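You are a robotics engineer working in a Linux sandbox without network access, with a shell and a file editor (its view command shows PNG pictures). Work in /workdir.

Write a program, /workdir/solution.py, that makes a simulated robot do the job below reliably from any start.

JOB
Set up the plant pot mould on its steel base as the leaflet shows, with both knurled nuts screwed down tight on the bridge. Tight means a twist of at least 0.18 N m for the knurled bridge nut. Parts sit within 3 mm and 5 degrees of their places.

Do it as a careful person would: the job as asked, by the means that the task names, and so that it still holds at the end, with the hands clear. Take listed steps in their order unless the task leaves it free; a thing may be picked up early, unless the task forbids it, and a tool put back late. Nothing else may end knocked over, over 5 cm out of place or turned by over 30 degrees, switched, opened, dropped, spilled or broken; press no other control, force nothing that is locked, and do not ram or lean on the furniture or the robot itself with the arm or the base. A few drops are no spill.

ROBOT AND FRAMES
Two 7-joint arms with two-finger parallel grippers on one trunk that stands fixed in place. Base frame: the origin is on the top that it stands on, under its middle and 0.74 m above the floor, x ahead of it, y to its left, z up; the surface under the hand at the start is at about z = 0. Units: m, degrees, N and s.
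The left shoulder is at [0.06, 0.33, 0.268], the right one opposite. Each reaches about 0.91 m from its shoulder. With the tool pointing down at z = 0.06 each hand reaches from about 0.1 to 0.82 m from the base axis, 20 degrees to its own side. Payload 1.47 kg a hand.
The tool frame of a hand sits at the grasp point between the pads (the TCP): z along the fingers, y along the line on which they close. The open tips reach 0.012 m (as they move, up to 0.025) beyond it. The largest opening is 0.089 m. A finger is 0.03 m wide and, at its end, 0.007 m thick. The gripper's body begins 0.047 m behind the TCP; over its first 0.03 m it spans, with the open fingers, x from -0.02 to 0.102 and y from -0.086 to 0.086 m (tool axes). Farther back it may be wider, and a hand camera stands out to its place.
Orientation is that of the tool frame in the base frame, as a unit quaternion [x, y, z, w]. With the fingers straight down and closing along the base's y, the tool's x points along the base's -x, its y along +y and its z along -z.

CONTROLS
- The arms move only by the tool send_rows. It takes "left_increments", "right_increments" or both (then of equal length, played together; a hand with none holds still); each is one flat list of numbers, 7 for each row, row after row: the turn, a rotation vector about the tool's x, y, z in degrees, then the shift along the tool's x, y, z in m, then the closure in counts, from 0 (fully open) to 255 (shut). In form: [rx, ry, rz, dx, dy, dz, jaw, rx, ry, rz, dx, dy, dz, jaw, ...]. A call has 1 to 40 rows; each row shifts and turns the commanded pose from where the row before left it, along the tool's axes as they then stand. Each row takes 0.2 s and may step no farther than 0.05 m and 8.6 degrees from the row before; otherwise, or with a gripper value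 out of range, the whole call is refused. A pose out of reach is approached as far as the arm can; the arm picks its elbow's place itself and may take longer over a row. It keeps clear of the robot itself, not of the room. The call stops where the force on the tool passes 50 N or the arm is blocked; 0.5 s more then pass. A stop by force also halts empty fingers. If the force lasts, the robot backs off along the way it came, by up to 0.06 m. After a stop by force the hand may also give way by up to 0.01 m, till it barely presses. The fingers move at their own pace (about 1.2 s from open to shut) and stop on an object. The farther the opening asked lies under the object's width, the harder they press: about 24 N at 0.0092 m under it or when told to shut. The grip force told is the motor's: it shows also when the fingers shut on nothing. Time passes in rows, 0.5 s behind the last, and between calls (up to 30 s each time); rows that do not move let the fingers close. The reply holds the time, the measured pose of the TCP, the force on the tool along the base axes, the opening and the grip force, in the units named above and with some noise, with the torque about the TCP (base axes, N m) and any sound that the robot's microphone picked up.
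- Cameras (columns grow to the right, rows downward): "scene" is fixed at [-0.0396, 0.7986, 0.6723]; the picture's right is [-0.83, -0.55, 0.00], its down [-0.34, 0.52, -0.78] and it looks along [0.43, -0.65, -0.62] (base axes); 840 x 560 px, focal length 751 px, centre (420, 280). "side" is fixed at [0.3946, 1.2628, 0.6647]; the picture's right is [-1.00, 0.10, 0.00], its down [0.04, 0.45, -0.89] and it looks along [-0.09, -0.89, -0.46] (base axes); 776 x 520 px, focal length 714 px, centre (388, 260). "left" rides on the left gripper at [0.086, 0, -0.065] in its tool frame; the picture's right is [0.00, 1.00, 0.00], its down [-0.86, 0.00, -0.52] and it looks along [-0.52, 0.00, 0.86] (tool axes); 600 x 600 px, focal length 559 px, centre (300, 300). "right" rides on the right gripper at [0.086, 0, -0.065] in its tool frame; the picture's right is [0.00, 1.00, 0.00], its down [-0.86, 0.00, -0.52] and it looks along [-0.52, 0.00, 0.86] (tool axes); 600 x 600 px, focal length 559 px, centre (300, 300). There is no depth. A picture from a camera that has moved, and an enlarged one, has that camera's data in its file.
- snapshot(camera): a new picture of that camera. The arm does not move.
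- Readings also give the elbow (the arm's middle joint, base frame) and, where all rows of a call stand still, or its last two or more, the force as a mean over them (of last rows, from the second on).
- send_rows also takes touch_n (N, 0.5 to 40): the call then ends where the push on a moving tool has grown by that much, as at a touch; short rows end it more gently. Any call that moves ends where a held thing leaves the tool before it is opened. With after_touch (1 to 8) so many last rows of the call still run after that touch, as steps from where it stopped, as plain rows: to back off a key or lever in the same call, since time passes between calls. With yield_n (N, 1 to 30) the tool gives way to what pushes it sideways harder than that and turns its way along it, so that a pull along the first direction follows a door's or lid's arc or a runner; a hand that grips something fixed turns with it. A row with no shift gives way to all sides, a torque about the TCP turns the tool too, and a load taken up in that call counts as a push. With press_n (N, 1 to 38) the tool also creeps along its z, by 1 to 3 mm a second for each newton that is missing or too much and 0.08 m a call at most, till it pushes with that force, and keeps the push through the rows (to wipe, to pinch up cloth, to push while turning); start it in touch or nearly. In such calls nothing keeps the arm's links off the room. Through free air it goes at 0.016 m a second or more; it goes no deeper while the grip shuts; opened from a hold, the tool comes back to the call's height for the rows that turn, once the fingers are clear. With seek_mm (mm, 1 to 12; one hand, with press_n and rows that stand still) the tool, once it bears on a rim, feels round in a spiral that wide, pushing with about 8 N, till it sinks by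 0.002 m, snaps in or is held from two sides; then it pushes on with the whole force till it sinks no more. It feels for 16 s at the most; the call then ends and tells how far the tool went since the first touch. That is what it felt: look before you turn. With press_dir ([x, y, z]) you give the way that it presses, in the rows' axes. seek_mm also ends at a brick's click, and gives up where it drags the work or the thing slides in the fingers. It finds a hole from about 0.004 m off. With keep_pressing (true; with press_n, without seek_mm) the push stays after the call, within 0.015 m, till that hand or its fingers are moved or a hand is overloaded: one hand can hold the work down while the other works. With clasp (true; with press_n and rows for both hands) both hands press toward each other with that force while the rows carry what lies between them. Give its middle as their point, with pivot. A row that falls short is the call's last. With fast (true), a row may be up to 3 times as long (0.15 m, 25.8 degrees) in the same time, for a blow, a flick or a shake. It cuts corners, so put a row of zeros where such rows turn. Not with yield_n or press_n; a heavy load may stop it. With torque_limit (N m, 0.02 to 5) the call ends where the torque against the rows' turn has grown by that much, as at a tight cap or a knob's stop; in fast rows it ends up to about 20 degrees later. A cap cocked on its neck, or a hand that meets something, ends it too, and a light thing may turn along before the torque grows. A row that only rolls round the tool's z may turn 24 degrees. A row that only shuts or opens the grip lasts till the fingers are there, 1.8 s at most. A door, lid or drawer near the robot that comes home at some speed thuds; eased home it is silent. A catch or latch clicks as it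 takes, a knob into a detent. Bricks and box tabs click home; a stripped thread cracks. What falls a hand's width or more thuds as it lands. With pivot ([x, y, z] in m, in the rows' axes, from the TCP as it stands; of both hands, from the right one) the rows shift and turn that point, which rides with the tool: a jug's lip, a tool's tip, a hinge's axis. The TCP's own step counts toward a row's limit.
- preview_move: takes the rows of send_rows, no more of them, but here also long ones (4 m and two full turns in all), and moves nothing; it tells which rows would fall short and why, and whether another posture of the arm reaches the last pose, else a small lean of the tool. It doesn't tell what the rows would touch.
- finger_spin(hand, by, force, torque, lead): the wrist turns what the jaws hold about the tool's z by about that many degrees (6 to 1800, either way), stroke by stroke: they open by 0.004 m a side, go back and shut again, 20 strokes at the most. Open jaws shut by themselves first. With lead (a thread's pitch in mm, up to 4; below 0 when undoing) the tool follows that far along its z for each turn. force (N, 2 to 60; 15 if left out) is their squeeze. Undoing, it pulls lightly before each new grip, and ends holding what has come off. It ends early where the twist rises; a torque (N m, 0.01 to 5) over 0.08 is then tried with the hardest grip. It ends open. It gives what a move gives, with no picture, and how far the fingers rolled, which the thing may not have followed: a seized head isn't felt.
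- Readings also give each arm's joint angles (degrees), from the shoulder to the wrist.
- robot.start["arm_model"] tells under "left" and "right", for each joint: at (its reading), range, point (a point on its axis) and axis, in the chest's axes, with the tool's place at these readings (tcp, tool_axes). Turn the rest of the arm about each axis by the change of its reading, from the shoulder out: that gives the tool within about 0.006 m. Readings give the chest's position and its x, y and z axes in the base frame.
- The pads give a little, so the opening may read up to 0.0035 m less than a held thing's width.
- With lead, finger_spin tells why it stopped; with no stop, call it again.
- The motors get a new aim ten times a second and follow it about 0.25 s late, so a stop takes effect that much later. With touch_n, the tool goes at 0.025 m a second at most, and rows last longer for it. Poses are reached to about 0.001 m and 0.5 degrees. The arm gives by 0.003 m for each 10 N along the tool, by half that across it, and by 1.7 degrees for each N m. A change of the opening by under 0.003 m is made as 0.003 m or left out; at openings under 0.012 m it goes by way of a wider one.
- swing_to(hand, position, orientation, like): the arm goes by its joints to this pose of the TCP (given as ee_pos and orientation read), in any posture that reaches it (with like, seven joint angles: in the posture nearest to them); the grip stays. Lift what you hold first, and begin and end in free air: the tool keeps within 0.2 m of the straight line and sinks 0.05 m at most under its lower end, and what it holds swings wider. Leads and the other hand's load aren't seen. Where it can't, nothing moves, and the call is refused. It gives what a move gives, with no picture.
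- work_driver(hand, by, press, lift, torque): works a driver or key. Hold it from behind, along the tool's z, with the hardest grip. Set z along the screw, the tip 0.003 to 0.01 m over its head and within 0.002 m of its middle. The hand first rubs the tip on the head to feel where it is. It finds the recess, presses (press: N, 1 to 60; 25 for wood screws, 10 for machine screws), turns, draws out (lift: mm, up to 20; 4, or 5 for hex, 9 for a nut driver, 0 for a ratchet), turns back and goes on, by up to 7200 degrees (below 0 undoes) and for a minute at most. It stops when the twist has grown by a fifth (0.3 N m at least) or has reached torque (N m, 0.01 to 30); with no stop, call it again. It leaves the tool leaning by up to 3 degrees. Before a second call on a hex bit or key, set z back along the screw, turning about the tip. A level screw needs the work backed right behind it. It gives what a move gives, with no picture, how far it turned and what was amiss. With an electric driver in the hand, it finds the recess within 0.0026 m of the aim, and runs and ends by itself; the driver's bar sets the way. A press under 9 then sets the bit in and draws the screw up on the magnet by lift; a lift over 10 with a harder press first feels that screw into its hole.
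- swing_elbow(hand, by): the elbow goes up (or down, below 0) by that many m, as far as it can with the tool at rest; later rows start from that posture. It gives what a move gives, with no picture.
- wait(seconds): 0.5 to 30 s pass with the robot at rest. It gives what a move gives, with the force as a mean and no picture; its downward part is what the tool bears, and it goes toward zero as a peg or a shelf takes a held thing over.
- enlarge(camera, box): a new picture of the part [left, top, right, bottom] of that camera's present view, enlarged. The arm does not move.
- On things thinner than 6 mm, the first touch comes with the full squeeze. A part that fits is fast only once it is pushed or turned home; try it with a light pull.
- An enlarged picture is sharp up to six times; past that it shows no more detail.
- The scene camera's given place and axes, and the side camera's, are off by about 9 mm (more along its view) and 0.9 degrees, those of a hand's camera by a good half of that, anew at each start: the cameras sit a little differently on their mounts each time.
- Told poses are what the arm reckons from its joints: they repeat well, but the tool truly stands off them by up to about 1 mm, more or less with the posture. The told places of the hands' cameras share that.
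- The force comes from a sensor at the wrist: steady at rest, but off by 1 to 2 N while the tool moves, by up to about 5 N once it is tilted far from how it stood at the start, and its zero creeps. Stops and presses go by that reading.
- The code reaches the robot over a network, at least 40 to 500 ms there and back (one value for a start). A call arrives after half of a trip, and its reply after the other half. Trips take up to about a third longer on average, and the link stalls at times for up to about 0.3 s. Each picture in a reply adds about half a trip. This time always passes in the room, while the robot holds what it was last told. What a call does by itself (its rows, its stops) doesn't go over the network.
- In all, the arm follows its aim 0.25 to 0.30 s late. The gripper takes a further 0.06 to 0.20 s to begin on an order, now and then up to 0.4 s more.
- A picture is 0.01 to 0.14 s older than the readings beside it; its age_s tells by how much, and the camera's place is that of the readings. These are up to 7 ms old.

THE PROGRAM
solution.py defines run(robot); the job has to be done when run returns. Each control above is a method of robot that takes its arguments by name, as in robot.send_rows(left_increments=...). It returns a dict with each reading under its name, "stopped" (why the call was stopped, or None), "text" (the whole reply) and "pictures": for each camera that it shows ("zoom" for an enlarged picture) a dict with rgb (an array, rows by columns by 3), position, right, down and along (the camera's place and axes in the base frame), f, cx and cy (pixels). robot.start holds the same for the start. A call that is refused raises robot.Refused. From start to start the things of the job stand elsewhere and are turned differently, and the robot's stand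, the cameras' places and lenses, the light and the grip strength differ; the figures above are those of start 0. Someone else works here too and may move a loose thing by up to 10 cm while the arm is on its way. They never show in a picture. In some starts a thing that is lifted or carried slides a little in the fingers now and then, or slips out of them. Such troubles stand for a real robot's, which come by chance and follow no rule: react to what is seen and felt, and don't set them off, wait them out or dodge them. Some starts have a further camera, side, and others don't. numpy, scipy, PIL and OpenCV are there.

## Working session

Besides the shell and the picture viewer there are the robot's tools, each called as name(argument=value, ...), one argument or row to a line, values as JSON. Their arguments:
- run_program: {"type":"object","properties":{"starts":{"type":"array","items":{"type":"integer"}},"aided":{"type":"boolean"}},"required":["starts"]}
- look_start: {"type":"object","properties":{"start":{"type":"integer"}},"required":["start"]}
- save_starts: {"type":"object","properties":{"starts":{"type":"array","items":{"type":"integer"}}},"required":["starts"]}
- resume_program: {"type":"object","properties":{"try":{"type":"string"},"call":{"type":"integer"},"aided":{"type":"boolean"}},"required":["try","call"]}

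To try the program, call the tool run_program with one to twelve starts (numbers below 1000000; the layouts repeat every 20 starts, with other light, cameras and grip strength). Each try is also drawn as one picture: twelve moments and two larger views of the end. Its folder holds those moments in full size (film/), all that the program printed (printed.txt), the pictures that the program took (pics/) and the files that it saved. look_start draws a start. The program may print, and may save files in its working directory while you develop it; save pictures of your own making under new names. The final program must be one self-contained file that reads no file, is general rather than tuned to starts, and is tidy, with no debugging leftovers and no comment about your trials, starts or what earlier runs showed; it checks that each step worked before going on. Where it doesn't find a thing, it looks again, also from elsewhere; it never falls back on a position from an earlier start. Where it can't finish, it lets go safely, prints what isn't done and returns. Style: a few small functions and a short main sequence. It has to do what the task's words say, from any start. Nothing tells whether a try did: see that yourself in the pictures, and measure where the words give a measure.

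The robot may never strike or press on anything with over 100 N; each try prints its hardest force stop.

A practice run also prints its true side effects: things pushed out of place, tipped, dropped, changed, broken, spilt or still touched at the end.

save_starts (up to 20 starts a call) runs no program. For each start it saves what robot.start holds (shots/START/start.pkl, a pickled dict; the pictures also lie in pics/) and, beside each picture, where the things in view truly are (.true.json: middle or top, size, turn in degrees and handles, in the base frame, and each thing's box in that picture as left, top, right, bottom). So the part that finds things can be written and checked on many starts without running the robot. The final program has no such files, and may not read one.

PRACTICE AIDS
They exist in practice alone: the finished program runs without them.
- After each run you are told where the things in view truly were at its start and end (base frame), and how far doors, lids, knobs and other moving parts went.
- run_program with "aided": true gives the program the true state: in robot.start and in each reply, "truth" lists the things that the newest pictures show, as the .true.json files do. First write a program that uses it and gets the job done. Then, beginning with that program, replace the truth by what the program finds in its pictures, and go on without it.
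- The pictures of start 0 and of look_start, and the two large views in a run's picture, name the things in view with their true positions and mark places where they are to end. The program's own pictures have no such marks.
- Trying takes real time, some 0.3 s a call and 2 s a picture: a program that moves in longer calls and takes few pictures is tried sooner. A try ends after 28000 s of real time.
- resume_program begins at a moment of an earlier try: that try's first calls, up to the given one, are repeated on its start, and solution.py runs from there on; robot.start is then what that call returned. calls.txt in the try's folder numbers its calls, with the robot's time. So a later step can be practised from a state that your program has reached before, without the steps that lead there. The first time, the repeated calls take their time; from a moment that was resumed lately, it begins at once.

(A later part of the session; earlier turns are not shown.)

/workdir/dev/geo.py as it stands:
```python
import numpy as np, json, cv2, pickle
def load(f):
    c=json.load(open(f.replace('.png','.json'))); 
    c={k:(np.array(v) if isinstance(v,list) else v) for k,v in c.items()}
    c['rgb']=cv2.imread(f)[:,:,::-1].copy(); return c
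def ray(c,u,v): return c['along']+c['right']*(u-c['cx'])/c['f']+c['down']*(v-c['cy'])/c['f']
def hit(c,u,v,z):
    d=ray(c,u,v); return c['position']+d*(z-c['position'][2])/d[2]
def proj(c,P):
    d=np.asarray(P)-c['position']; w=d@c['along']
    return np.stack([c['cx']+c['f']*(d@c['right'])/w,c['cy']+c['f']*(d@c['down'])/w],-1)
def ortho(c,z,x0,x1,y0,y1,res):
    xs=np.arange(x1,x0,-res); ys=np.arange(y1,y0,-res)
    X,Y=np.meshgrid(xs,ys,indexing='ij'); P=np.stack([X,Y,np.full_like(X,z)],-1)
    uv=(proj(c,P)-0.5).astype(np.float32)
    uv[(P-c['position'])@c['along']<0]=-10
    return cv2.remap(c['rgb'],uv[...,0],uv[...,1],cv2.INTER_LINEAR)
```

```bash
cd /workdir && cat src/d_task.py src/z_dev.py
```

```text
# ---------------------------------------------------------------- the parts

BOARD = 0.009           # the board's thickness
ROUND = range(0, 360, 30)


class Thing:
    """What a thing looks like, and how it is held: fingertips' place (mm), width (mm) and the hand's yaws."""

    def __init__(self, name, shape, colour, yaws, spot=(0, 0, 0), width=30, holds=(), level=BOARD):
        self.name, self.shape, self.colour, self.yaws, self.level = name, shape, colour, yaws, level
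        self.width, self.pose = width * MM, None
        self.grasps = [pose(np.array(spot) * MM) @ rise(tip_reach(self.width)) @ spin(yaw) @ DOWN for yaw in holds]
        self.opening = min(self.width + 14 * MM, WIDEST)
        body = shape.filling(8 * MM)
        self.body = body[::len(body) // 30 + 1]
        self.cloud = np.r_[shape.corners, shape.filling(15 * MM if len(body) > 5000 else 5 * MM)]

    @property
    def top(self):
        return apply(self.pose, self.shape.corners)[:, 2].max()


def the_parts():
    """The loose parts in the leaflet's order."""
    def half():
        return Thing("half", half_shape(), "pink", range(0, 360, 10), (0, 20, 36), 58, (90, 270))

    def nut():
        return Thing("nut", nut_shape(), "brass", [0], (0, 0, 2.5), 28, ROUND)
    return [half(), half(),
            Thing("collar", collar_shape(), "blue", range(0, 180, 6), (0, 0, 3), 82, (0, 180)),
            Thing("core", core_shape(), "white", [0], (0, 0, 48), 16, ROUND),
            Thing("bridge", bridge_shape(), "dark", range(0, 180, 4), (0, 0, 1), 24, (0, 180), BOARD + 0.01),
            nut(), nut()]


def the_seats():
    """For each kind of part its seats on the base, each as the poses that are all the same to it."""
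    def seat(x, z, yaws):
        return [pose((x * MM, 0, z * MM)) @ spin(yaw) for yaw in yaws]
    return {"half": [seat(0, 10, [0]), seat(0, 10, [180])], "collar": [seat(0, 42, (0, 180))],
            "core": [seat(0, 20, ROUND)], "bridge": [seat(0, 88, (0, 180))],
            "nut": [seat(75, 107, ROUND), seat(-75, 107, ROUND)]}


# The offsets from its seat (mm) at which a part's aim is checked on its way in.
WAY_IN = {"half": [(0, 4, 64), (0, 3, 8)], "collar": [(0, 0, 32)], "core": [(0, 0, 52), (0, 0, 15)],
          "bridge": [(0, 0, 27)], "nut": [(0, 0, 25), (0, 0, 7)]}


# ---------------------------------------------------------------- the work place

class Bench:
    """The two arms and where everything stands."""

    def __init__(self, robot):
        self.robot, self.arms = robot, [Arm(robot, "left"), Arm(robot, "right")]
        self.board = Thing("board", board_shape(), "any", [0])
        self.base = Thing("base", base_shape(), "any", range(0, 180, 4), (0, 0, 11.5), 10, (45, 135, 225, 315))
        self.loose, self.seats = the_parts(), the_seats()
        self.columns = np.vstack([circle(0, z, r, 32) * MM + (*arm.shoulder[:2], 0) for arm in self.arms
                                  for z, r in [(z, 65 if z < 200 else 125) for z in range(0, 350, 20)]])

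    def others(self, thing):
        return [t for t in [self.base] + self.loose if t is not thing and t.pose is not None]

    def obstacles(self, thing):
        return np.vstack([apply(t.pose, t.cloud) for t in self.others(thing) + [self.board]] + [self.columns])

    def park(self, arm, room_for=None):
        """Stand an arm aside: the left one turns outward unless the other has to come close to its foot."""
        outward = arm.side == "left" and (room_for is None or arm.radius(room_for) > 0.29)
        T = arm.over(0.37, 35, 0.33) if outward else arm.over(0.45 if arm.side == "left" else 0.37, 0, 0.33)
        if distance(arm.aim, T) > 0.01:
            arm.lift()
            arm.swing(T)

    def go_above(self, arm, T, height=TRAVEL):
        self.park(self.arms[arm is self.arms[0]], T)
        arm.lift()
        arm.swing(at_height(T, height))

    def overview(self, arm, turn=0):
        """Pictures of this arm's side of the work place."""
        for y in (0.42, 0.18) if arm.side == "left" else (-0.15, 0.06):
            self.go_above(arm, pose((0.47, y, 0)) @ spin(180 + turn) @ DOWN, 0.33)
            yield arm.look()

    def settle(self, view, thing, T):
        """The pose near T that suits the view best, and how well."""
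        others = self.others(thing)
        still = fit([view], thing.shape, upright(T), [0.4, 0.4, 0.4, 0.1, 0.1, 0.3], others)
        moved = fit([view], thing.shape, sharpen(view, thing, T, others), [3, 3, 2, 1, 1, 3], others)
        T, share = still if still[1] > moved[1] - 0.05 else moved
        return T, share * view.colour_share(thing, T, others)

    def find(self, thing, views, middle, reach):
        """Search the views for a thing within reach of a point, away from the other things."""
        found = [(rating, T, view) for view in views for rating, T in scan(view, thing, (*middle, thing.level), reach)
                 if all(distance(T, other.pose) > 0.025 for other in self.others(thing))]
        found = sorted(found, key=lambda f: -f[0])[:4]
        tried = [(*self.settle(view, thing, T), rating) for rating, T, view in found if rating > 0.4]
        T, quality, _ = max(tried, key=lambda t: t[1] * t[2], default=(None, 0, 0))
        if quality < 0.3:
            raise Trouble(f"the {thing.name} can't be seen")
        thing.pose = T

    def locate(self, arm, thing):
        """Look at a thing; returns the view."""
        view = arm.look()
        T, quality = self.settle(view, thing, thing.pose)
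        if quality < 0.3:
            self.find(thing, [view], thing.pose[:2, 3], 0.13)
        else:
            thing.pose = T
        return view

    def calibrate(self, arm):
        """Learn how a camera truly sits: seen from three sides, a part's mean place lies on the tool's axis."""
        part = self.loose[0]
        view = next(self.overview(arm))
        self.find(part, [view], (0.33, view.tool[1, 3]), 0.24)
        x, y = part.pose[:2, 3] - arm.shoulder[:2]
        middle = arm.over(max(np.hypot(x, y), 0.25), np.degrees(np.arctan2(y, x)), 0)
        seen, true, views = [], [], []
        for height, yaws in ((0.3, (-120, 0, 120)), (0.15, (120, 0, -120))):
            for yaw in yaws:
                self.park(self.arms[arm is self.arms[0]], middle)
                arm.swing(at_height(middle @ spin(yaw), height))
                view = arm.look()
                self.find(part, [view], middle[:2, 3], 0.05)
                for _ in range(2):
                    part.pose = fit([view], part.shape, part.pose, [20, 20, 20, 1, 1, 5])[0]
                views.append((view, inv(view.camera) @ part.pose))
                seen.append(views[-1][1][:3, 3])
            true += [apply(inv(view.told), (*np.mean([v.tool[:2, 3] for v, _ in views[-3:]], axis=0), BOARD))
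                     for view, _ in views[-3:]]
        seen, true = (np.reshape(points, (2, 3, 3)).mean(1) for points in (seen, true))
        axis = np.cross(*(np.diff(points, axis=0)[0] / norm(np.diff(points, axis=0)) for points in (seen, true)))
        arm.mount = pose(true[1], np.degrees(axis)) @ pose(-seen[1])
        places = np.array([(view.camera @ T)[:3, 3] for view, T in views])
        print(arm.side, "mount", twist_of(arm.mount) * (1000, 1000, 1000, 1, 1, 1), "spread", np.ptp(places, axis=0) * 1000)
        part.pose = None
        if np.ptp(places[:, :2], axis=0).max() > 3 * MM:
            raise Trouble(f"the {arm.side} camera's pictures disagree")

    def survey(self):
        views = [view for arm in self.arms for view in self.overview(arm)]
        if self.board.pose is None:
            middle = pose((0.35, 0.1, BOARD))
            T = best_of(views, self.board, [middle @ spin(a) for a in range(-6, 7, 2)], grid((0.08, 0.2), 0.008), 0.008)[1]
            self.board.pose = fit(views, self.board.shape, T, [10, 10, 1, 0.1, 0.1, 2], reach=8 * MM)[0]
        for thing in self.loose:
            thing.pose = None
        for thing in [self.base] + self.loose:
            self.find(thing, views, self.board.pose[:2, 3], np.array([0.19, 0.42]))

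    def burden(self, arm, T, thing):
        """How awkward it is to hold a thing at the tool pose T; infinite where it can't be done."""
        joints = arm.posture(T) if 0.21 < arm.radius(T) < 0.675 else None
        if joints is None or arm.posture(at_height(T, TRAVEL)) is None:
            return np.inf
        around = apply(inv(T), self.obstacles(thing))
        room = hand_shape(thing.opening).gaps(around[norm(around[:, :2], axis=1) < 0.13]).min(initial=1)
        squeeze = np.inf if room < MM else 4 * max(0, 1 - room / 0.012)
        return ((arm.radius(T) - 0.42) / 0.2) ** 2 + (joints[6] / 140) ** 4 + squeeze

    def best_seat(self, arm, part, grasp):
        """The least awkward free seat for a part held like this: (burden, seat's number, pose on the base)."""
        rolls = (0, 75, 150) if part.name == "nut" else (0,)
        return min(((max(self.burden(arm, self.base.pose @ T @ grasp @ spin(roll), part) for roll in rolls), n, T)
                    for n, seat in enumerate(self.seats[part.name]) for T in seat), key=lambda option: option[0])

    def plan(self, part):
        """The arm and grasp that suit both picking the part up and, if there is one such, seating it."""
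        options = []
        for arm in self.arms:
            seating = None
            for grasp in part.grasps:
                picking = self.burden(arm, part.pose @ grasp, part)
                if picking < np.inf and part is not self.base and (seating is None or len(part.yaws) > 1):
                    seating = min(self.best_seat(arm, part, grasp)[0], 100)
                options.append((picking + (seating or 0), arm, grasp))
        burden, arm, grasp = min(options, key=lambda option: option[0])
        if burden == np.inf:
            raise Trouble(f"no hand can get at the {part.name}")
        return arm, grasp

    def grip(self, part):
        """Close a hand on a part; returns the arm and the tool's pose in the part's frame."""
        arm, grasp = self.plan(part)
        self.go_above(arm, part.pose @ grasp)
        arm.set_gap(part.opening)
        for height in (part.top + 0.035, None):
            before = part.pose
            self.locate(arm, part)
            if distance(before, part.pose) > 0.008:
                raise Trouble(f"the {part.name} has been moved")
            T = upright(part.pose) @ grasp
            if arm.lower(at_height(T, height) if height else T) > 2 * MM:
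                raise Trouble(f"the hand met something on its way to the {part.name}")
        arm.set_gap(0)
        if abs(arm.gap - part.width) > 4 * MM:
            raise Trouble(f"the fingers missed the {part.name}")
        return arm, grasp

    def free_spot(self, thing, suits):
        """The nearest pose on the board that suits and leaves the thing room."""
        obstacles = self.obstacles(thing)
        spots = [pose(apply(self.board.pose, shift) - thing.pose[:3, 3]) @ upright(thing.pose)
                 for shift in grid((0.1, 0.3), 0.01)]
        for T in sorted(spots, key=lambda T: distance(T, thing.pose)):
            if suits(T) and thing.shape.gaps(apply(inv(T), obstacles)).min() > 0.012:
                return T
        raise Trouble(f"there is no room for the {thing.name}")

    def draw_base_near(self):
        """Slide the base to where it stands flat on the board and both hands reach it."""
        base, obstacles = self.base, self.obstacles(self.base)

        def handy(T, spare=0.0):
            return T[0, 3] > self.board.pose[0, 3] - 0.12 + spare and all(
                0.255 + spare < arm.radius(T) < 0.61 - spare for arm in self.arms)

        def open_way(T):
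            steps = np.linspace(T[:3, 3], base.pose[:3, 3], 8)
            gaps = [base.shape.gaps(apply(inv(pose(p - T[:3, 3]) @ T), obstacles)).min() for p in steps]
            return min(gaps) > min(0.005, gaps[-1] - MM)
        if not handy(base.pose):
            goal = self.free_spot(base, lambda T: handy(T, 0.02) and open_way(T))
            arm, _ = self.grip(base)
            arm.move(pose((goal - base.pose)[:3, 3]) @ arm.aim, step=0.005)
            arm.set_gap(base.opening)
            base.pose = goal
            arm.lift()
            self.locate(arm, base)
            if not handy(base.pose):
                raise Trouble("the base didn't follow the hand")

    def check_hold(self, view, part, grasp):
        """See how a part now lies in the fingers; returns the tool's pose in the part's frame."""
        if abs(view.arm.gap - part.width) > 4 * MM:
            raise Trouble(f"the {part.name} has slipped out of the fingers")
        T = view.tool @ inv(grasp)
        T, share = fit([view], part.shape, T, [2, 1, 2, 0.3, 3, 0.3], [self.base], 3 * MM, grasp)
        part.pose = T
        print("   hold", part.name, (twist_of(inv(view.tool) @ T @ self.nominal) * (1000, 1000, 1000, 1, 1, 1)).round(2), round(share, 2))
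        return inv(T) @ view.tool

    def mount(self, part):
        arm, grasp = self.grip(part)
        self.nominal = grasp
        arm.lift()
        burden, number, seat = self.best_seat(arm, part, grasp)
        if burden == np.inf:
            raise Trouble("relay needed")
        self.go_above(arm, self.base.pose @ seat @ grasp)
        for offset in WAY_IN[part.name] + [None]:
            part.pose = arm.pose @ inv(grasp)
            view = self.locate(arm, self.base)
            grasp = self.check_hold(view, part, grasp)
            if offset:
                short = arm.lower(self.base.pose @ seat @ pose(np.array(offset) * MM) @ grasp)
                if short:
                    raise Trouble(f"the {part.name} met something on its way")
        arm.lower(self.base.pose @ seat @ rise(WAY_IN[part.name][-1][2] * MM - 2 * MM) @ grasp)
        arm.lower(self.base.pose @ seat @ rise(-5 * MM) @ grasp, step=0.002, touch=6)
        error = inv(self.base.pose @ seat) @ arm.pose @ inv(grasp)
        print(part.name, "in", (twist_of(error) * (1000, 1000, 1000, 1, 1, 1)).round(1), arm.force)
        if error[2, 3] > 4 * MM:
            raise Trouble(f"the {part.name} doesn't go in")
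        if part.name == "nut":
            self.screw(arm)
            seat = rise(-7 * MM) @ seat
        arm.set_gap(part.opening)
        arm.move(rise(0.04) @ arm.aim, step=0.008)
        part.pose = self.base.pose @ seat
        self.locate(arm, part)
        print(part.name, "sits", (twist_of(inv(self.base.pose @ seat) @ part.pose) * (1000, 1000, 1000, 1, 1, 1)).round(1))
        self.base.shape.cover(part.shape, seat)
        self.base.cloud = np.r_[self.base.cloud, apply(seat, part.cloud)]
        self.loose.remove(part)
        del self.seats[part.name][number]
        arm.lift()

    def screw(self, arm):
        for _ in range(4):
            reply = arm.read(self.robot.finger_spin(hand=arm.side, by=1200, force=15, torque=0.3, lead=1.25))
            arm.aim = arm.pose
            print([line for line in reply["text"].splitlines() if line.startswith(("fingers", "stro", "stop"))], arm.pose[:3, 3])
            if "twist" in reply["text"]:
                return
        raise Trouble("the nut doesn't come tight")


def run(robot):
    bench = Bench(robot)
    try:
        for arm in bench.arms:
            bench.calibrate(arm)
        bench.survey()
        bench.draw_base_near()
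        while bench.loose:
            try:
                bench.mount(bench.loose[0])
            except Trouble as why:
                if "moved" not in str(why):
                    raise
                print(why)
                bench.survey()
    except Trouble as why:
        print("Not done:", why)


# ---- dev logging
import pickle as _pk, time as _time
np.set_printoptions(precision=2, suppress=True, linewidth=200)
_LOG = open("log.txt", "w")
_state = {"n": 0, "clock": 0, "t0": _time.time()}
_print = print
def _log(*a):
    _print(f"[{_state['clock']:.0f}s {_time.time() - _state['t0']:.0f}r]", *a, file=_LOG, flush=True)
def print(*a):
    _log("##", *a)
    if not str(a[0]).startswith(" "): _print(*a)
_K = np.array([1000, 1000, 1000, 1, 1, 1])
def _f(T):
    u = upright(T)
    return f"{(T[:3, 3] * 1000).round(1)} yaw {turn_of(u)[2]:.1f} tilt {turn_of(T @ inv(u))[:2].round(2)}"
_vi = View.__init__
def _vinit(self, picture, arm):
    _vi(self, picture, arm); _state["n"] += 1; self.n = _state["n"]; self.rgb = picture["rgb"]; self.im = self.rgb[:, :, ::-1].copy(); self.k = 0
    _log(f"view {self.n} {arm.side} tool {_f(arm.pose @ DOWN)} gap {arm.gap * 1000:.1f}")
    _pk.dump(dict(picture={k: v for k, v in picture.items() if k != "rgb"}, png=cv2.imencode(".png", self.im)[1], tool=arm.pose, gap=arm.gap, side=arm.side, mount=arm.mount), open(f"v{self.n:03d}.pkl", "wb"))
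View.__init__ = _vinit
_fit = fit
_FITS = []
def fit(views, shape, expected, leeway, others=(), reach=2 * MM, pivot=np.eye(4)):
    T, share = _fit(views, shape, expected, leeway, others, reach, pivot)
    _FITS.append(dict(view=views[-1].n, n=len(shape.points), expected=expected, T=T, share=share, leeway=leeway, others=[(o.name, o.pose) for o in others], mount=views[-1].arm.mount))
    _pk.dump(_FITS, open("fits.pkl", "wb"))
    v = views[-1]
    P, off, w, _ = v.matches(shape, T, MM, others)
    col = [(0, 255, 0), (0, 255, 255), (255, 255, 0), (255, 0, 255)][v.k % 4]; v.k += 1
    for u, wi in zip(v.pixels(P), w) if share > 0.3 else ():
        cv2.circle(v.im, tuple((u * 16).round().astype(int)), 20, col if wi > 0.2 else (0, 0, 255), -1, cv2.LINE_AA, 4)
    cv2.imwrite(f"v{v.n:03d}.jpg", v.im)
    _log(f"   fit v{v.n} n={len(shape.points)} {_f(T)} share {share:.2f} of {len(P)} moved {twist_of(inv(expected) @ T) * _K}")
    return T, share
_read = Arm.read
def _rd(self, reply):
    _read(self, reply); _state["clock"] = reply["clock"]
    extra = [l for l in reply["text"].splitlines() if not l.startswith(("clock", "left_", "right_", "chest")) and "joints allow" not in l]
    _log(f"  {self.side} at {_f(self.pose @ DOWN)} F {self.force} gap {self.gap * 1000:.1f} J7 {self.joints[6]:.0f} {str(extra)[:260] if extra else ''}")
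    return reply
Arm.read = _rd
```

```bash
cd /workdir && ls runs/012_start19 | head -100 | tr '\n' ' '; echo; grep -v "^\[.*\]   \(left\|right\) at" runs/012_start19/log.txt | grep -E "##" | cut -c1-230; cat dev/off.py dev/mont.py
```

```text
calls.txt film film.png fits.pkl log.txt pics printed.txt solution.py v001.jpg v001.pkl v002.jpg v002.pkl v003.jpg v003.pkl v004.jpg v004.pkl v005.jpg v005.pkl v006.jpg v006.pkl v007.jpg v007.pkl v008.jpg v008.pkl v009.jpg v009.pkl v010.jpg v010.pkl v011.jpg v011.pkl v012.jpg v012.pkl v013.jpg v013.pkl v014.jpg v014.pkl v015.jpg v015.pkl v016.jpg v016.pkl v017.jpg v017.pkl v018.jpg v018.pkl v019.jpg v019.pkl v020.jpg v020.pkl v021.jpg v021.pkl v022.jpg v022.pkl v023.jpg v023.pkl v024.jpg v024.pkl v025.jpg v025.pkl v026.jpg v026.pkl v027.jpg v027.pkl v028.jpg v028.pkl v029.jpg v029.pkl v030.jpg v030.pkl v031.jpg v031.pkl v032.jpg v032.pkl v033.jpg v033.pkl v034.jpg v034.pkl v035.jpg v035.pkl v036.jpg v036.pkl v037.jpg v037.pkl v038.jpg v038.pkl v039.jpg v039.pkl v040.jpg v040.pkl v041.jpg v041.pkl v042.jpg v042.pkl v043.jpg v043.pkl v044.jpg v044.pkl v045.jpg v045.pkl v046.jpg v046.pkl 
[36s 28r] ## left mount [-1.04  0.91 -7.51  0.31 -0.4  -0.24] spread [0.53 0.43 0.47]
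[74s 55r] ## right mount [-2.92  0.36 -1.78 -0.63 -0.   -0.01] spread [0.22 0.25 1.31]
[144s 123r] ##    hold half [ 0.37  0.76 -0.56 -0.02  0.12 -0.  ] 0.9
[151s 130r] ##    hold half [ 0.3   0.93 -0.63 -0.03  0.03  0.01] 0.9
[156s 135r] ##    hold half [ 0.35  0.93 -0.43 -0.02  0.15  0.01] 0.9
[159s 139r] ## half in [ 0.   0.5 -1.5  0.3 -0.   0.1] [-0.1 -0.1  0.5]
[163s 142r] ## half sits [-0.1  0.4 -1.5  0.1  0.   0.2]
[192s 169r] ##    hold half [-0.41  1.14  0.12 -0.02 -0.63 -0.02] 0.67
[200s 191r] ##    hold half [-0.59  1.32  0.22 -0.   -0.53 -0.04] 0.67
[204s 202r] ##    hold half [-0.25  1.07  0.02  0.02 -0.46 -0.04] 0.67
[207s 208r] ## half in [ 0.  -0.2 -1.8 -0.2 -0.1 -0.1] [-0.8 -2.1  4.1]
[212s 215r] ## half sits [ 0.1  0.3 -2.2  0.4 -0.1 -0.1]
[242s 247r] ##    hold collar [ 0.42 -0.35  0.09 -0.02  0.79 -0.2 ] 0.68
[251s 255r] ##    hold collar [ 0.5  -0.46 -0.1  -0.02  0.82 -0.18] 0.8
[257s 260r] ## collar in [ 0.2 -0.1  1.9 -0.1 -0.3 -0. ] [-0.2  0.1  0.7]
[261s 263r] ## collar sits [-0.4  0.   0.7  0.1 -0.3  0. ]
[289s 283r] ##    hold core [-0.06 -0.11  0.21 -0.14 -0.15  0.  ] 0.69
[296s 289r] ##    hold core [-0.06  0.16  0.32 -0.13 -0.18 -0.  ] 0.72
[300s 294r] ##    hold core [-0.33 -0.3   0.46 -0.1   0.51  0.  ] 0.6
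[304s 298r] ## core in [ 0.3  0.3  0.7 -0.1 -0.3  0.1] [0.9 0.1 0.2]
[308s 302r] ## core sits [ 0.8  0.1  1.5 -0.4  0.3  0. ]
[338s 330r] ##    hold bridge [ 0.33 -0.51  0.6   0.01 -0.23 -0.32] 0.81
[345s 339r] ##    hold bridge [ 0.28 -0.31  0.38  0.   -0.06 -0.36] 0.85
[350s 344r] ## bridge in [-0.4  0.1 -0.1  0.2  0.2 -0.3] [-0.2  0.2  0.4]
[354s 348r] ## bridge sits [-0.6  0.6 -0.6 -0.1  0.  -0.1]
[388s 374r] ##    hold nut [-1.3   1.04 -0.7  -0.04 -1.2  -0.  ] 0.52
[394s 379r] ##    hold nut [-1.68  1.02 -0.68 -0.05 -1.28  0.  ] 0.61
[397s 383r] ##    hold nut [-1.6   1.19 -0.69 -0.05 -1.34 -0.  ] 0.6
[400s 385r] ## nut in [-0.1  0.1 -1.2  0.1  0.2 -0.2] [ 0.3 -0.5  0.3]
[466s 451r] ## ['fingers rolled: 1140.0', 'strokes: 7'] [0.19 0.11 0.14]
[525s 519r] ## ['fingers rolled: 642.0', 'strokes: 6', 'stopped: the twist at the wrist rose to the torque asked for'] [0.19 0.11 0.14]
[529s 523r] ## nut sits [-0.1 -0.3 -0.2  0.  -0.  -0. ]
[557s 546r] ##    hold nut [-0.08  0.75 -0.26 -0.02 -0.59  0.  ] 0.55
[563s 552r] ##    hold nut [-0.4   1.04 -0.22 -0.03 -1.01 -0.  ] 0.57
[566s 556r] ##    hold nut [-0.35  0.69 -0.03 -0.02 -0.99  0.  ] 0.52
[569s 560r] ## nut in [ 0.7  0.9  3.2  0.1  0.3 -0.2] [-1.1  1.2 -0.8]
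[636s 642r] ## ['fingers rolled: 1160.0', 'strokes: 7'] [0.34 0.13 0.14]
[695s 719r] ## ['fingers rolled: 642.0', 'strokes: 6', 'stopped: the twist at the wrist rose to the torque asked for'] [0.34 0.13 0.14]
[698s 722r] ## nut sits [ 1.3  3.3 -0.1 -0.  -0.   0. ]
"""offline helpers"""
import sys,json,glob,time,pickle,numpy as np,cv2
sys.path.insert(0,'/workdir/dev')
from geo import load
for f in ('a_geometry','b_vision','c_arm','d_task'): exec(open(f'/workdir/src/{f}.py').read())
np.set_printoptions(precision=2,suppress=True,linewidth=200)
K=np.array([1000,1000,1000,1,1,1])
CAM=pose((0.0863,0,-0.0637),(0,-31.15,0))@spin(90)
class FakeArm:
    def __init__(s): s.mount=np.eye(4); s.gap=0.0888
def view_of(f,arm=None,gap=0.0888):
    if f.endswith('.pkl'):
        d=pickle.load(open(f,'rb')); p=dict(d['picture'],rgb=cv2.imdecode(d['png'],1)[:,:,::-1].copy())
        if arm is None: arm=FakeArm(); arm.mount=d['mount']
        arm.pose,arm.gap,arm.side=d['tool'],d['gap'],d['side']
    else:
        p=load(f); arm=arm or FakeArm(); arm.gap=gap
        T=pose(p['position']); T[:3,:3]=Rotation.from_matrix(np.c_[p['right'],p['down'],p['along']]).as_matrix()
        arm.pose=T@inv(CAM)
    v=View(p,arm); v.rgb=p['rgb']; return v
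def truth(start):
    out={}
    for f in glob.glob(f'/workdir/shots/{start%20}/pics/*.true.json'):
        for t in json.load(open(f))['things']: out[(t['name'],tuple(t['centre']))]=t
    return list(out.values())
def draw(v,shape,T,k=1,im=None,others=(),crop=None,gamma=0.7):
    im=cv2.resize((255*(v.rgb[:,:,::-1]/255.)**gamma).astype(np.uint8),None,fx=k,fy=k,interpolation=cv2.INTER_CUBIC) if im is None else im
    P,off,w,_=v.matches(shape,T,MM,others); uv=(v.pixels(P)+0.5)*k-0.5
    for u,wi in zip(uv,w): cv2.circle(im,tuple((u*16).round().astype(int)),20,(0,255,0) if wi>0.2 else (0,0,255),-1,cv2.LINE_AA,4)
    if crop:
        u=((uv.min(0)+uv.max(0))/2).astype(int); h=crop//2
        im=np.pad(im,((h,h),(h,h),(0,0)))[u[1]:u[1]+crop,u[0]:u[0]+crop].copy()
    return im
def sheet(tiles,cols):
    tiles=list(tiles)
    while len(tiles)%cols: tiles.append(tiles[0]*0)
    cv2.imwrite('/workdir/dev/a.png',np.vstack([np.hstack(tiles[i:i+cols]) for i in range(0,len(tiles),cols)]))
def origin(t):
    T=pose((*t['centre'][:2],t['foot_top_z'][0]))@spin(t['yaw'])
    return T@pose((0,-0.018,0)) if 'half' in t['name'] else T
def show(T):
    u=upright(T); return f"{(T[:3,3]*1000).round(1)} yaw {turn_of(u)[2]:.1f} tilt {turn_of(T@inv(u))[:2].round(2)}"
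import cv2,numpy as np,sys,os
def mont(fs,cols,size,out='/workdir/dev/a.png'):
    ims=[]
    for f in fs:
        im=cv2.imread(f); k=size/max(im.shape[:2]); im=cv2.resize(im,None,fx=k,fy=k,interpolation=cv2.INTER_AREA)
        o=np.zeros((size,size,3),np.uint8); o[:im.shape[0],:im.shape[1]]=im[:size,:size]
        cv2.putText(o,os.path.basename(f)[:-4],(4,16),0,.5,(0,255,255),1); ims.append(o)
    while len(ims)%cols: ims.append(np.zeros((size,size,3),np.uint8))
    cv2.imwrite(out,np.vstack([np.hstack(ims[i:i+cols]) for i in range(0,len(ims),cols)]))
if __name__=='__main__': mont(sys.argv[3:],int(sys.argv[1]),int(sys.argv[2]))
```

```bash
cd /workdir && tail -45 runs/012_start3/log.txt | cut -c1-260; cat runs/012_start3/printed.txt
```

```text
[96s 89r]    fit v15 n=404 [410.2 428.2   9. ] yaw 29.9 tilt [-0. -0.] share 0.23 of 313 moved [-0.   -0.09 -0.02 -0.   -0.   -0.12]
[96s 89r]    fit v15 n=404 [411.1 426.5   8.4] yaw 27.4 tilt [ 0.08 -0.18] share 0.67 of 313 moved [-0.43 -0.69 -0.65 -0.01 -0.19  0.36]
[96s 89r]    fit v17 n=100 [ 385.2 -230.     9. ] yaw 0.0 tilt [-0.  0.] share 0.15 of 131 moved [ 0.02  0.05 -0.02 -0.    0.    0.  ]
[96s 89r]    fit v17 n=100 [ 390.6 -227.9    9.3] yaw 0.0 tilt [-0.18  0.2 ] share 0.82 of 131 moved [ 0.44  0.09  0.29 -0.18  0.2   0.  ]
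[96s 94r]    fit v18 n=204 [430.3 113.4  19. ] yaw 91.9 tilt [-0.  0.] share 0.27 of 157 moved [ 0.14 -0.06 -0.    0.    0.   -0.05]
[96s 94r]    fit v18 n=204 [430.5 113.7  18.5] yaw 90.1 tilt [-0.05 -0.04] share 0.78 of 157 moved [-0.59 -0.28 -0.47 -0.04  0.05  0.06]
[96s 94r]    fit v16 n=204 [430.  118.4  19. ] yaw 92.0 tilt [ 0. -0.] share 0.18 of 157 moved [ 0.05  0.16  0.04 -0.   -0.   -0.  ]
[96s 94r]    fit v16 n=204 [430.9 115.7  18.9] yaw 90.0 tilt [ 0.08 -0.16] share 0.78 of 157 moved [-0.65  0.33 -0.09 -0.16 -0.08 -0.01]
[96s 94r]    fit v16 n=204 [435.1 113.3  19. ] yaw 88.0 tilt [ 0. -0.] share 0.10 of 157 moved [ 0.01  0.05  0.01 -0.   -0.    0.04]
[96s 94r]    fit v16 n=204 [430.9 115.7  18.9] yaw 90.0 tilt [ 0.08 -0.16] share 0.78 of 157 moved [-0.65  0.33 -0.09 -0.16 -0.08 -0.01]
[96s 94r]    fit v18 n=204 [435.2 113.3  19. ] yaw 88.0 tilt [-0.  0.] share 0.10 of 157 moved [ 0.03 -0.02  0.01  0.    0.   -0.03]
[96s 94r]    fit v18 n=204 [430.5 113.7  18.5] yaw 90.1 tilt [-0.05 -0.04] share 0.78 of 157 moved [-0.59 -0.28 -0.47 -0.04  0.05  0.06]
[96s 94r]    fit v17 n=80 [ 320.3 -146.8    9. ] yaw -0.0 tilt [0. 0.] share 0.28 of 73 moved [ 0.07 -0.14 -0.05  0.    0.   -0.  ]
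[96s 94r]    fit v17 n=80 [ 320.9 -148.     9. ] yaw 0.0 tilt [0.02 0.15] share 0.62 of 73 moved [ 0.67 -0.34  0.    0.02  0.15  0.  ]
[96s 94r]    fit v18 n=80 [ 320.3 -146.8    8.9] yaw -0.0 tilt [0. 0.] share 0.29 of 74 moved [ 0.16 -0.07 -0.06  0.    0.   -0.  ]
[96s 94r]    fit v18 n=80 [ 321.7 -147.4    9. ] yaw -0.0 tilt [-0.12  0.18] share 0.51 of 74 moved [ 0.48  0.28  0.04 -0.12  0.18 -0.  ]
[96s 94r]    fit v18 n=80 [460.1 -83.3   9. ] yaw 0.0 tilt [-0. -0.] share 0.22 of 74 moved [-0.09  0.08 -0.01 -0.   -0.    0.  ]
[96s 94r]    fit v18 n=80 [459.  -81.4   9.3] yaw 0.0 tilt [-0.08  0.11] share 0.57 of 74 moved [-0.16 -0.02  0.34 -0.08  0.11  0.  ]
[96s 94r]    fit v17 n=80 [455.2 -83.4   9. ] yaw 0.0 tilt [-0.  0.] share 0.08 of 73 moved [ 0.03  0.   -0.01 -0.    0.    0.  ]
[96s 95r]    fit v17 n=80 [458.2 -82.2   8.8] yaw 0.0 tilt [0.07 0.05] share 0.69 of 73 moved [ 0.98 -0.84 -0.22  0.07  0.05  0.  ]
[96s 95r]    fit v18 n=80 [460.1 -83.3   9. ] yaw 0.0 tilt [-0. -0.] share 0.22 of 74 moved [-0.09  0.08 -0.01 -0.   -0.    0.  ]
[96s 95r]    fit v18 n=80 [459.  -81.4   9.3] yaw 0.0 tilt [-0.08  0.11] share 0.57 of 74 moved [-0.16 -0.02  0.34 -0.08  0.11  0.  ]
[96s 95r]    fit v17 n=80 [455.2 -83.4   9. ] yaw 0.0 tilt [-0.  0.] share 0.08 of 73 moved [ 0.03  0.   -0.01 -0.    0.    0.  ]
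[96s 95r]    fit v17 n=80 [458.2 -82.2   8.8] yaw 0.0 tilt [0.07 0.05] share 0.69 of 73 moved [ 0.98 -0.84 -0.22  0.07  0.05  0.  ]
[124s 105r]   right at [279.  -75.1 270.3] yaw 164.9 tilt [0.03 0.23] F [-0.1  0.   0.1] gap 88.9 J7 49 
[125s 106r]   right at [279.  -75.1 270.3] yaw 164.9 tilt [0.03 0.23] F [-0.1 -0.2 -0.1] gap 71.8 J7 49 
[126s 107r]   right at [279.  -75.1 270.3] yaw 164.9 tilt [0.03 0.23] F [-0.4 -0.2  0. ] gap 71.8 J7 49 
[126s 107r] view 19 right tool [279.  -75.1 270.3] yaw 164.9 tilt [0.03 0.23] gap 71.8
[126s 107r]    fit v19 n=186 [297.4 -80.5   8.9] yaw 74.9 tilt [-0.01 -0.01] share 0.82 of 109 moved [ 0.16  0.23  0.09 -0.01  0.01  0.02]
[126s 108r]    fit v19 n=186 [297.4 -80.5   9.2] yaw 75.1 tilt [-0.04  0.08] share 0.85 of 109 moved [ 0.18  0.24  0.39 -0.02  0.08  0.13]
[134s 111r]   right at [277.9 -75.2 100.5] yaw 164.9 tilt [-0.08  0.24] F [-0.2  0.   0.1] gap 71.8 J7 52 
[135s 112r]   right at [278.1 -75.1 100.8] yaw 164.9 tilt [0.02 0.11] F [-0.1 -0.1  0.2] gap 71.8 J7 52 
[135s 113r] view 20 right tool [278.1 -75.1 100.8] yaw 164.9 tilt [0.02 0.11] gap 71.8
[135s 113r]    fit v20 n=186 [297.1 -80.6   8.9] yaw 75.0 tilt [ 0.   -0.01] share 0.90 of 94 moved [-0.15  0.24 -0.04 -0.01 -0.    0.02]
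[135s 113r]    fit v20 n=186 [297.1 -80.6   8.7] yaw 75.0 tilt [-0.06 -0.13] share 0.90 of 94 moved [-0.17  0.3  -0.18 -0.13  0.02  0.04]
[138s 114r]   right at [277.6 -75.2  66. ] yaw 164.9 tilt [0.03 0.23] F [-0.3  0.   0.1] gap 71.8 J7 55 
[140s 116r]   right at [277.7 -74.9  66.5] yaw 165.1 tilt [0.01 0.11] F [0.  0.  0.2] gap 58.1 J7 55 
[142s 118r]   right at [278.4 -75.1 196.4] yaw 164.9 tilt [0.13 0.1 ] F [-0.2  0.2  0.2] gap 19.8 J7 49 ['stopped in row 8 (right hand): the held thing left the tool; the commanded pose is now the measured one']
[143s 119r]   right at [278.4 -75.  270.4] yaw 164.9 tilt [ 0.11 -0.02] F [ 0.1 -0.2 -0.1] gap 0.0 J7 49 
[146s 121r]   right at [263.7  82.9 270.5] yaw -64.3 tilt [-0.13  0.22] F [0.  0.1 0.1] gap 0.0 J7 -52 
[147s 121r]   right at [263.7  82.7 270.5] yaw -64.4 tilt [-0.13  0.22] F [-0.2  0.2 -0.1] gap 0.0 J7 -52 
[147s 122r] view 21 right tool [263.7  82.7 270.5] yaw -64.4 tilt [-0.13  0.22] gap 0.0
[147s 122r]    fit v21 n=316 [255.4  99.8   7.5] yaw 25.7 tilt [-0.02 -0.  ] share 0.44 of 335 moved [ 0.46 -0.4   0.2  -0.02  0.01  0.14]
[147s 123r]    fit v21 n=316 [255.9  99.7   9. ] yaw 25.4 tilt [-0.37 -0.04] share 0.78 of 334 moved [-0.11 -0.23  1.73 -0.39 -0.22 -0.16]
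[147s 123r] ## Not done: the half has slipped out of the fingers
left mount [ 1.02  3.61  5.2   0.01 -0.56 -0.34] spread [0.86 0.14 0.99]
right mount [ 2.28  0.02 -2.46 -0.12 -0.37 -0.22] spread [0.58 0.22 1.09]
Not done: the half has slipped out of the fingers
```

View /workdir/runs/012_start19/film.png

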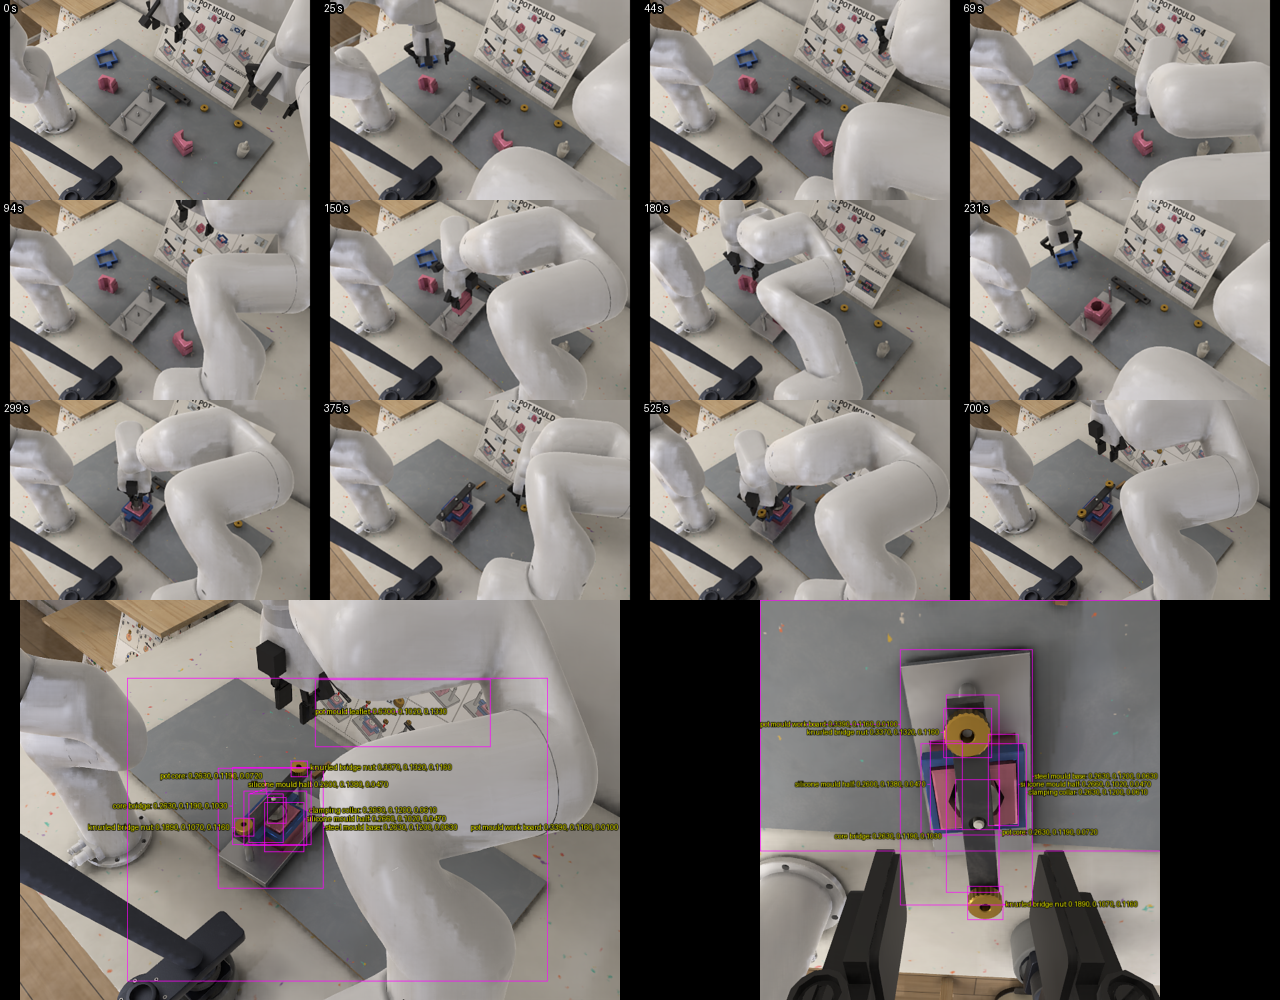

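```bash
cd /workdir && python3 dev/mont.py 4 450 runs/012_start19/v0{35,36,37,38,39,40,41,42,43,44,45,46}.jpg; ls runs/012_start19/*.jpg | tail -3; grep -n "view" runs/012_start19/log.txt | cut -c1-140 | tail -46
```

```text
runs/012_start19/v056.jpg
runs/012_start19/v057.jpg
runs/012_start19/v058.jpg
93:[69s 52r] view 13 right tool [303.6 -80.4 150. ] yaw -134.5 tilt [-0.04  0.11] gap 88.7
100:[74s 55r] view 14 right tool [304.1 -80.9 149.8] yaw -14.5 tilt [-0. -0.] gap 88.7
110:[83s 61r] view 15 left tool [469.4 421.4 330.1] yaw -179.9 tilt [0.23 0.  ] gap 88.7
113:[85s 63r] view 16 left tool [468.9 181.2 329.8] yaw -179.9 tilt [0.23 0.  ] gap 88.7
117:[92s 67r] view 17 right tool [ 470.2 -151.2  329.8] yaw -179.9 tilt [-0.11  0.11] gap 88.7
120:[94s 69r] view 18 right tool [469.6  58.8 330. ] yaw -179.9 tilt [-0.11  0.11] gap 88.7
175:[124s 106r] view 19 right tool [278.8 -71.4 270.2] yaw 164.4 tilt [0. 0.] gap 71.9
180:[133s 111r] view 20 right tool [277.1 -73.3  99.9] yaw 164.4 tilt [0. 0.] gap 71.9
188:[144s 123r] view 21 right tool [265.7  98.3 270. ] yaw -80.4 tilt [-0.44  0.37] gap 58.0
195:[151s 130r] view 22 right tool [266.7  95.8 139.8] yaw -80.9 tilt [-0.25  0.06] gap 58.0
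202:[156s 135r] view 23 right tool [266.8  96.7  83.9] yaw -80.9 tilt [-0.25  0.06] gap 58.0
213:[163s 142r] view 24 right tool [266.   99.4 115.5] yaw -80.9 tilt [-0.16 -0.01] gap 72.5
222:[172s 148r] view 25 right tool [281.1 304.4 269.8] yaw -160.0 tilt [-0.1   0.56] gap 72.5
227:[181s 154r] view 26 right tool [281.8 306.6 100. ] yaw -160.4 tilt [-0.23 -0.04] gap 72.5
235:[192s 168r] view 27 right tool [260.8 140.  269.8] yaw -81.2 tilt [0.65 0.05] gap 58.0
242:[200s 191r] view 28 right tool [258.8 144.5 140.5] yaw -80.8 tilt [0.48 0.04] gap 58.0
249:[204s 201r] view 29 right tool [258.6 143.3  84.9] yaw -80.8 tilt [0.48 0.04] gap 58.0
260:[212s 215r] view 30 right tool [259.7 140.6 112.6] yaw -81.2 tilt [-0.25  0.06] gap 72.5
269:[221s 226r] view 31 left tool [376.7 440.9 270.5] yaw -112.0 tilt [-0.73 -0.35] gap 88.7
274:[232s 237r] view 32 left tool [376.7 441.4  61.4] yaw -112.0 tilt [-0.25 -0.03] gap 88.7
282:[242s 247r] view 33 left tool [263.5 121.3 269.9] yaw -171.1 tilt [-0.35  0.09] gap 82.1
289:[251s 255r] view 34 left tool [261.7 120.1 101.9] yaw -170.4 tilt [-0.3   0.78] gap 82.1
300:[261s 263r] view 35 left tool [261.5 120.9 110.9] yaw -170.4 tilt [-0.34  1.35] gap 88.7
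309:[271s 269r] view 36 right tool [ 389.6 -230.7  269.6] yaw -149.7 tilt [-0.31  0.27] gap 29.9
314:[279s 273r] view 37 right tool [ 389.3 -231.3  124.9] yaw -149.8 tilt [ 0.14 -0.08] gap 29.9
322:[289s 282r] view 38 right tool [262.7 120.7 269.9] yaw -140.0 tilt [-0.23  0.28] gap 15.9
329:[296s 289r] view 39 right tool [263.8 120.6 153.8] yaw -140.8 tilt [0.43 0.15] gap 15.9
336:[300s 293r] view 40 right tool [263.6 120.4 117.7] yaw -140.8 tilt [0.43 0.15] gap 15.9
347:[308s 302r] view 41 right tool [263.3 120.1 143.5] yaw -140.8 tilt [-0.29  0.14] gap 29.6
356:[317s 310r] view 42 left tool [428.4 115.9 270. ] yaw 90.6 tilt [-0.08 -0.08] gap 37.7
361:[328s 316r] view 43 left tool [427.7 117.2  65.7] yaw 90.6 tilt [ 0.   -0.16] gap 37.7
369:[338s 330r] view 44 left tool [263.5 121.  270.1] yaw -171.3 tilt [0.23 0.02] gap 24.1
376:[345s 338r] view 45 left tool [263.  120.3 150.4] yaw -170.7 tilt [-0.1  -0.24] gap 24.1
387:[354s 347r] view 46 left tool [261.3 120.1 163. ] yaw -170.7 tilt [-0.1  -0.24] gap 37.7
396:[365s 355r] view 47 right tool [454.9 -30.2 269.6] yaw -149.9 tilt [-0.  0.] gap 41.5
401:[376s 361r] view 48 right tool [455.2 -30.2  56.9] yaw -149.9 tilt [-0.  0.] gap 41.5
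410:[388s 374r] view 49 right tool [188.  107.3 269.8] yaw -20.1 tilt [0.02 0.11] gap 28.1
417:[394s 379r] view 50 right tool [188.2 107.2 168.1] yaw -21.2 tilt [0.51 0.84] gap 28.1
424:[397s 382r] view 51 right tool [188.2 107.  150.1] yaw -21.2 tilt [0.51 0.84] gap 28.1
439:[529s 523r] view 52 right tool [188.7 106.8 174.9] yaw -150.1 tilt [0.3  0.67] gap 41.5
448:[537s 528r] view 53 right tool [ 480.1 -159.2  269.9] yaw -150.0 tilt [-0.06  0.22] gap 41.5
453:[547s 535r] view 54 right tool [ 480.3 -159.8   58. ] yaw -150.0 tilt [-0.06  0.22] gap 41.5
461:[557s 546r] view 55 right tool [338.  131.4 269.8] yaw -51.0 tilt [-0.31 -0.11] gap 27.5
468:[563s 552r] view 56 right tool [337.3 131.3 165.1] yaw -51.0 tilt [0.15 0.31] gap 27.5
475:[566s 556r] view 57 right tool [337.7 131.  146.5] yaw -51.0 tilt [0.55 0.62] gap 27.5
490:[698s 722r] view 58 right tool [336.6 131.4 175.8] yaw -177.0 tilt [0.91 0.25] gap 41.5
```

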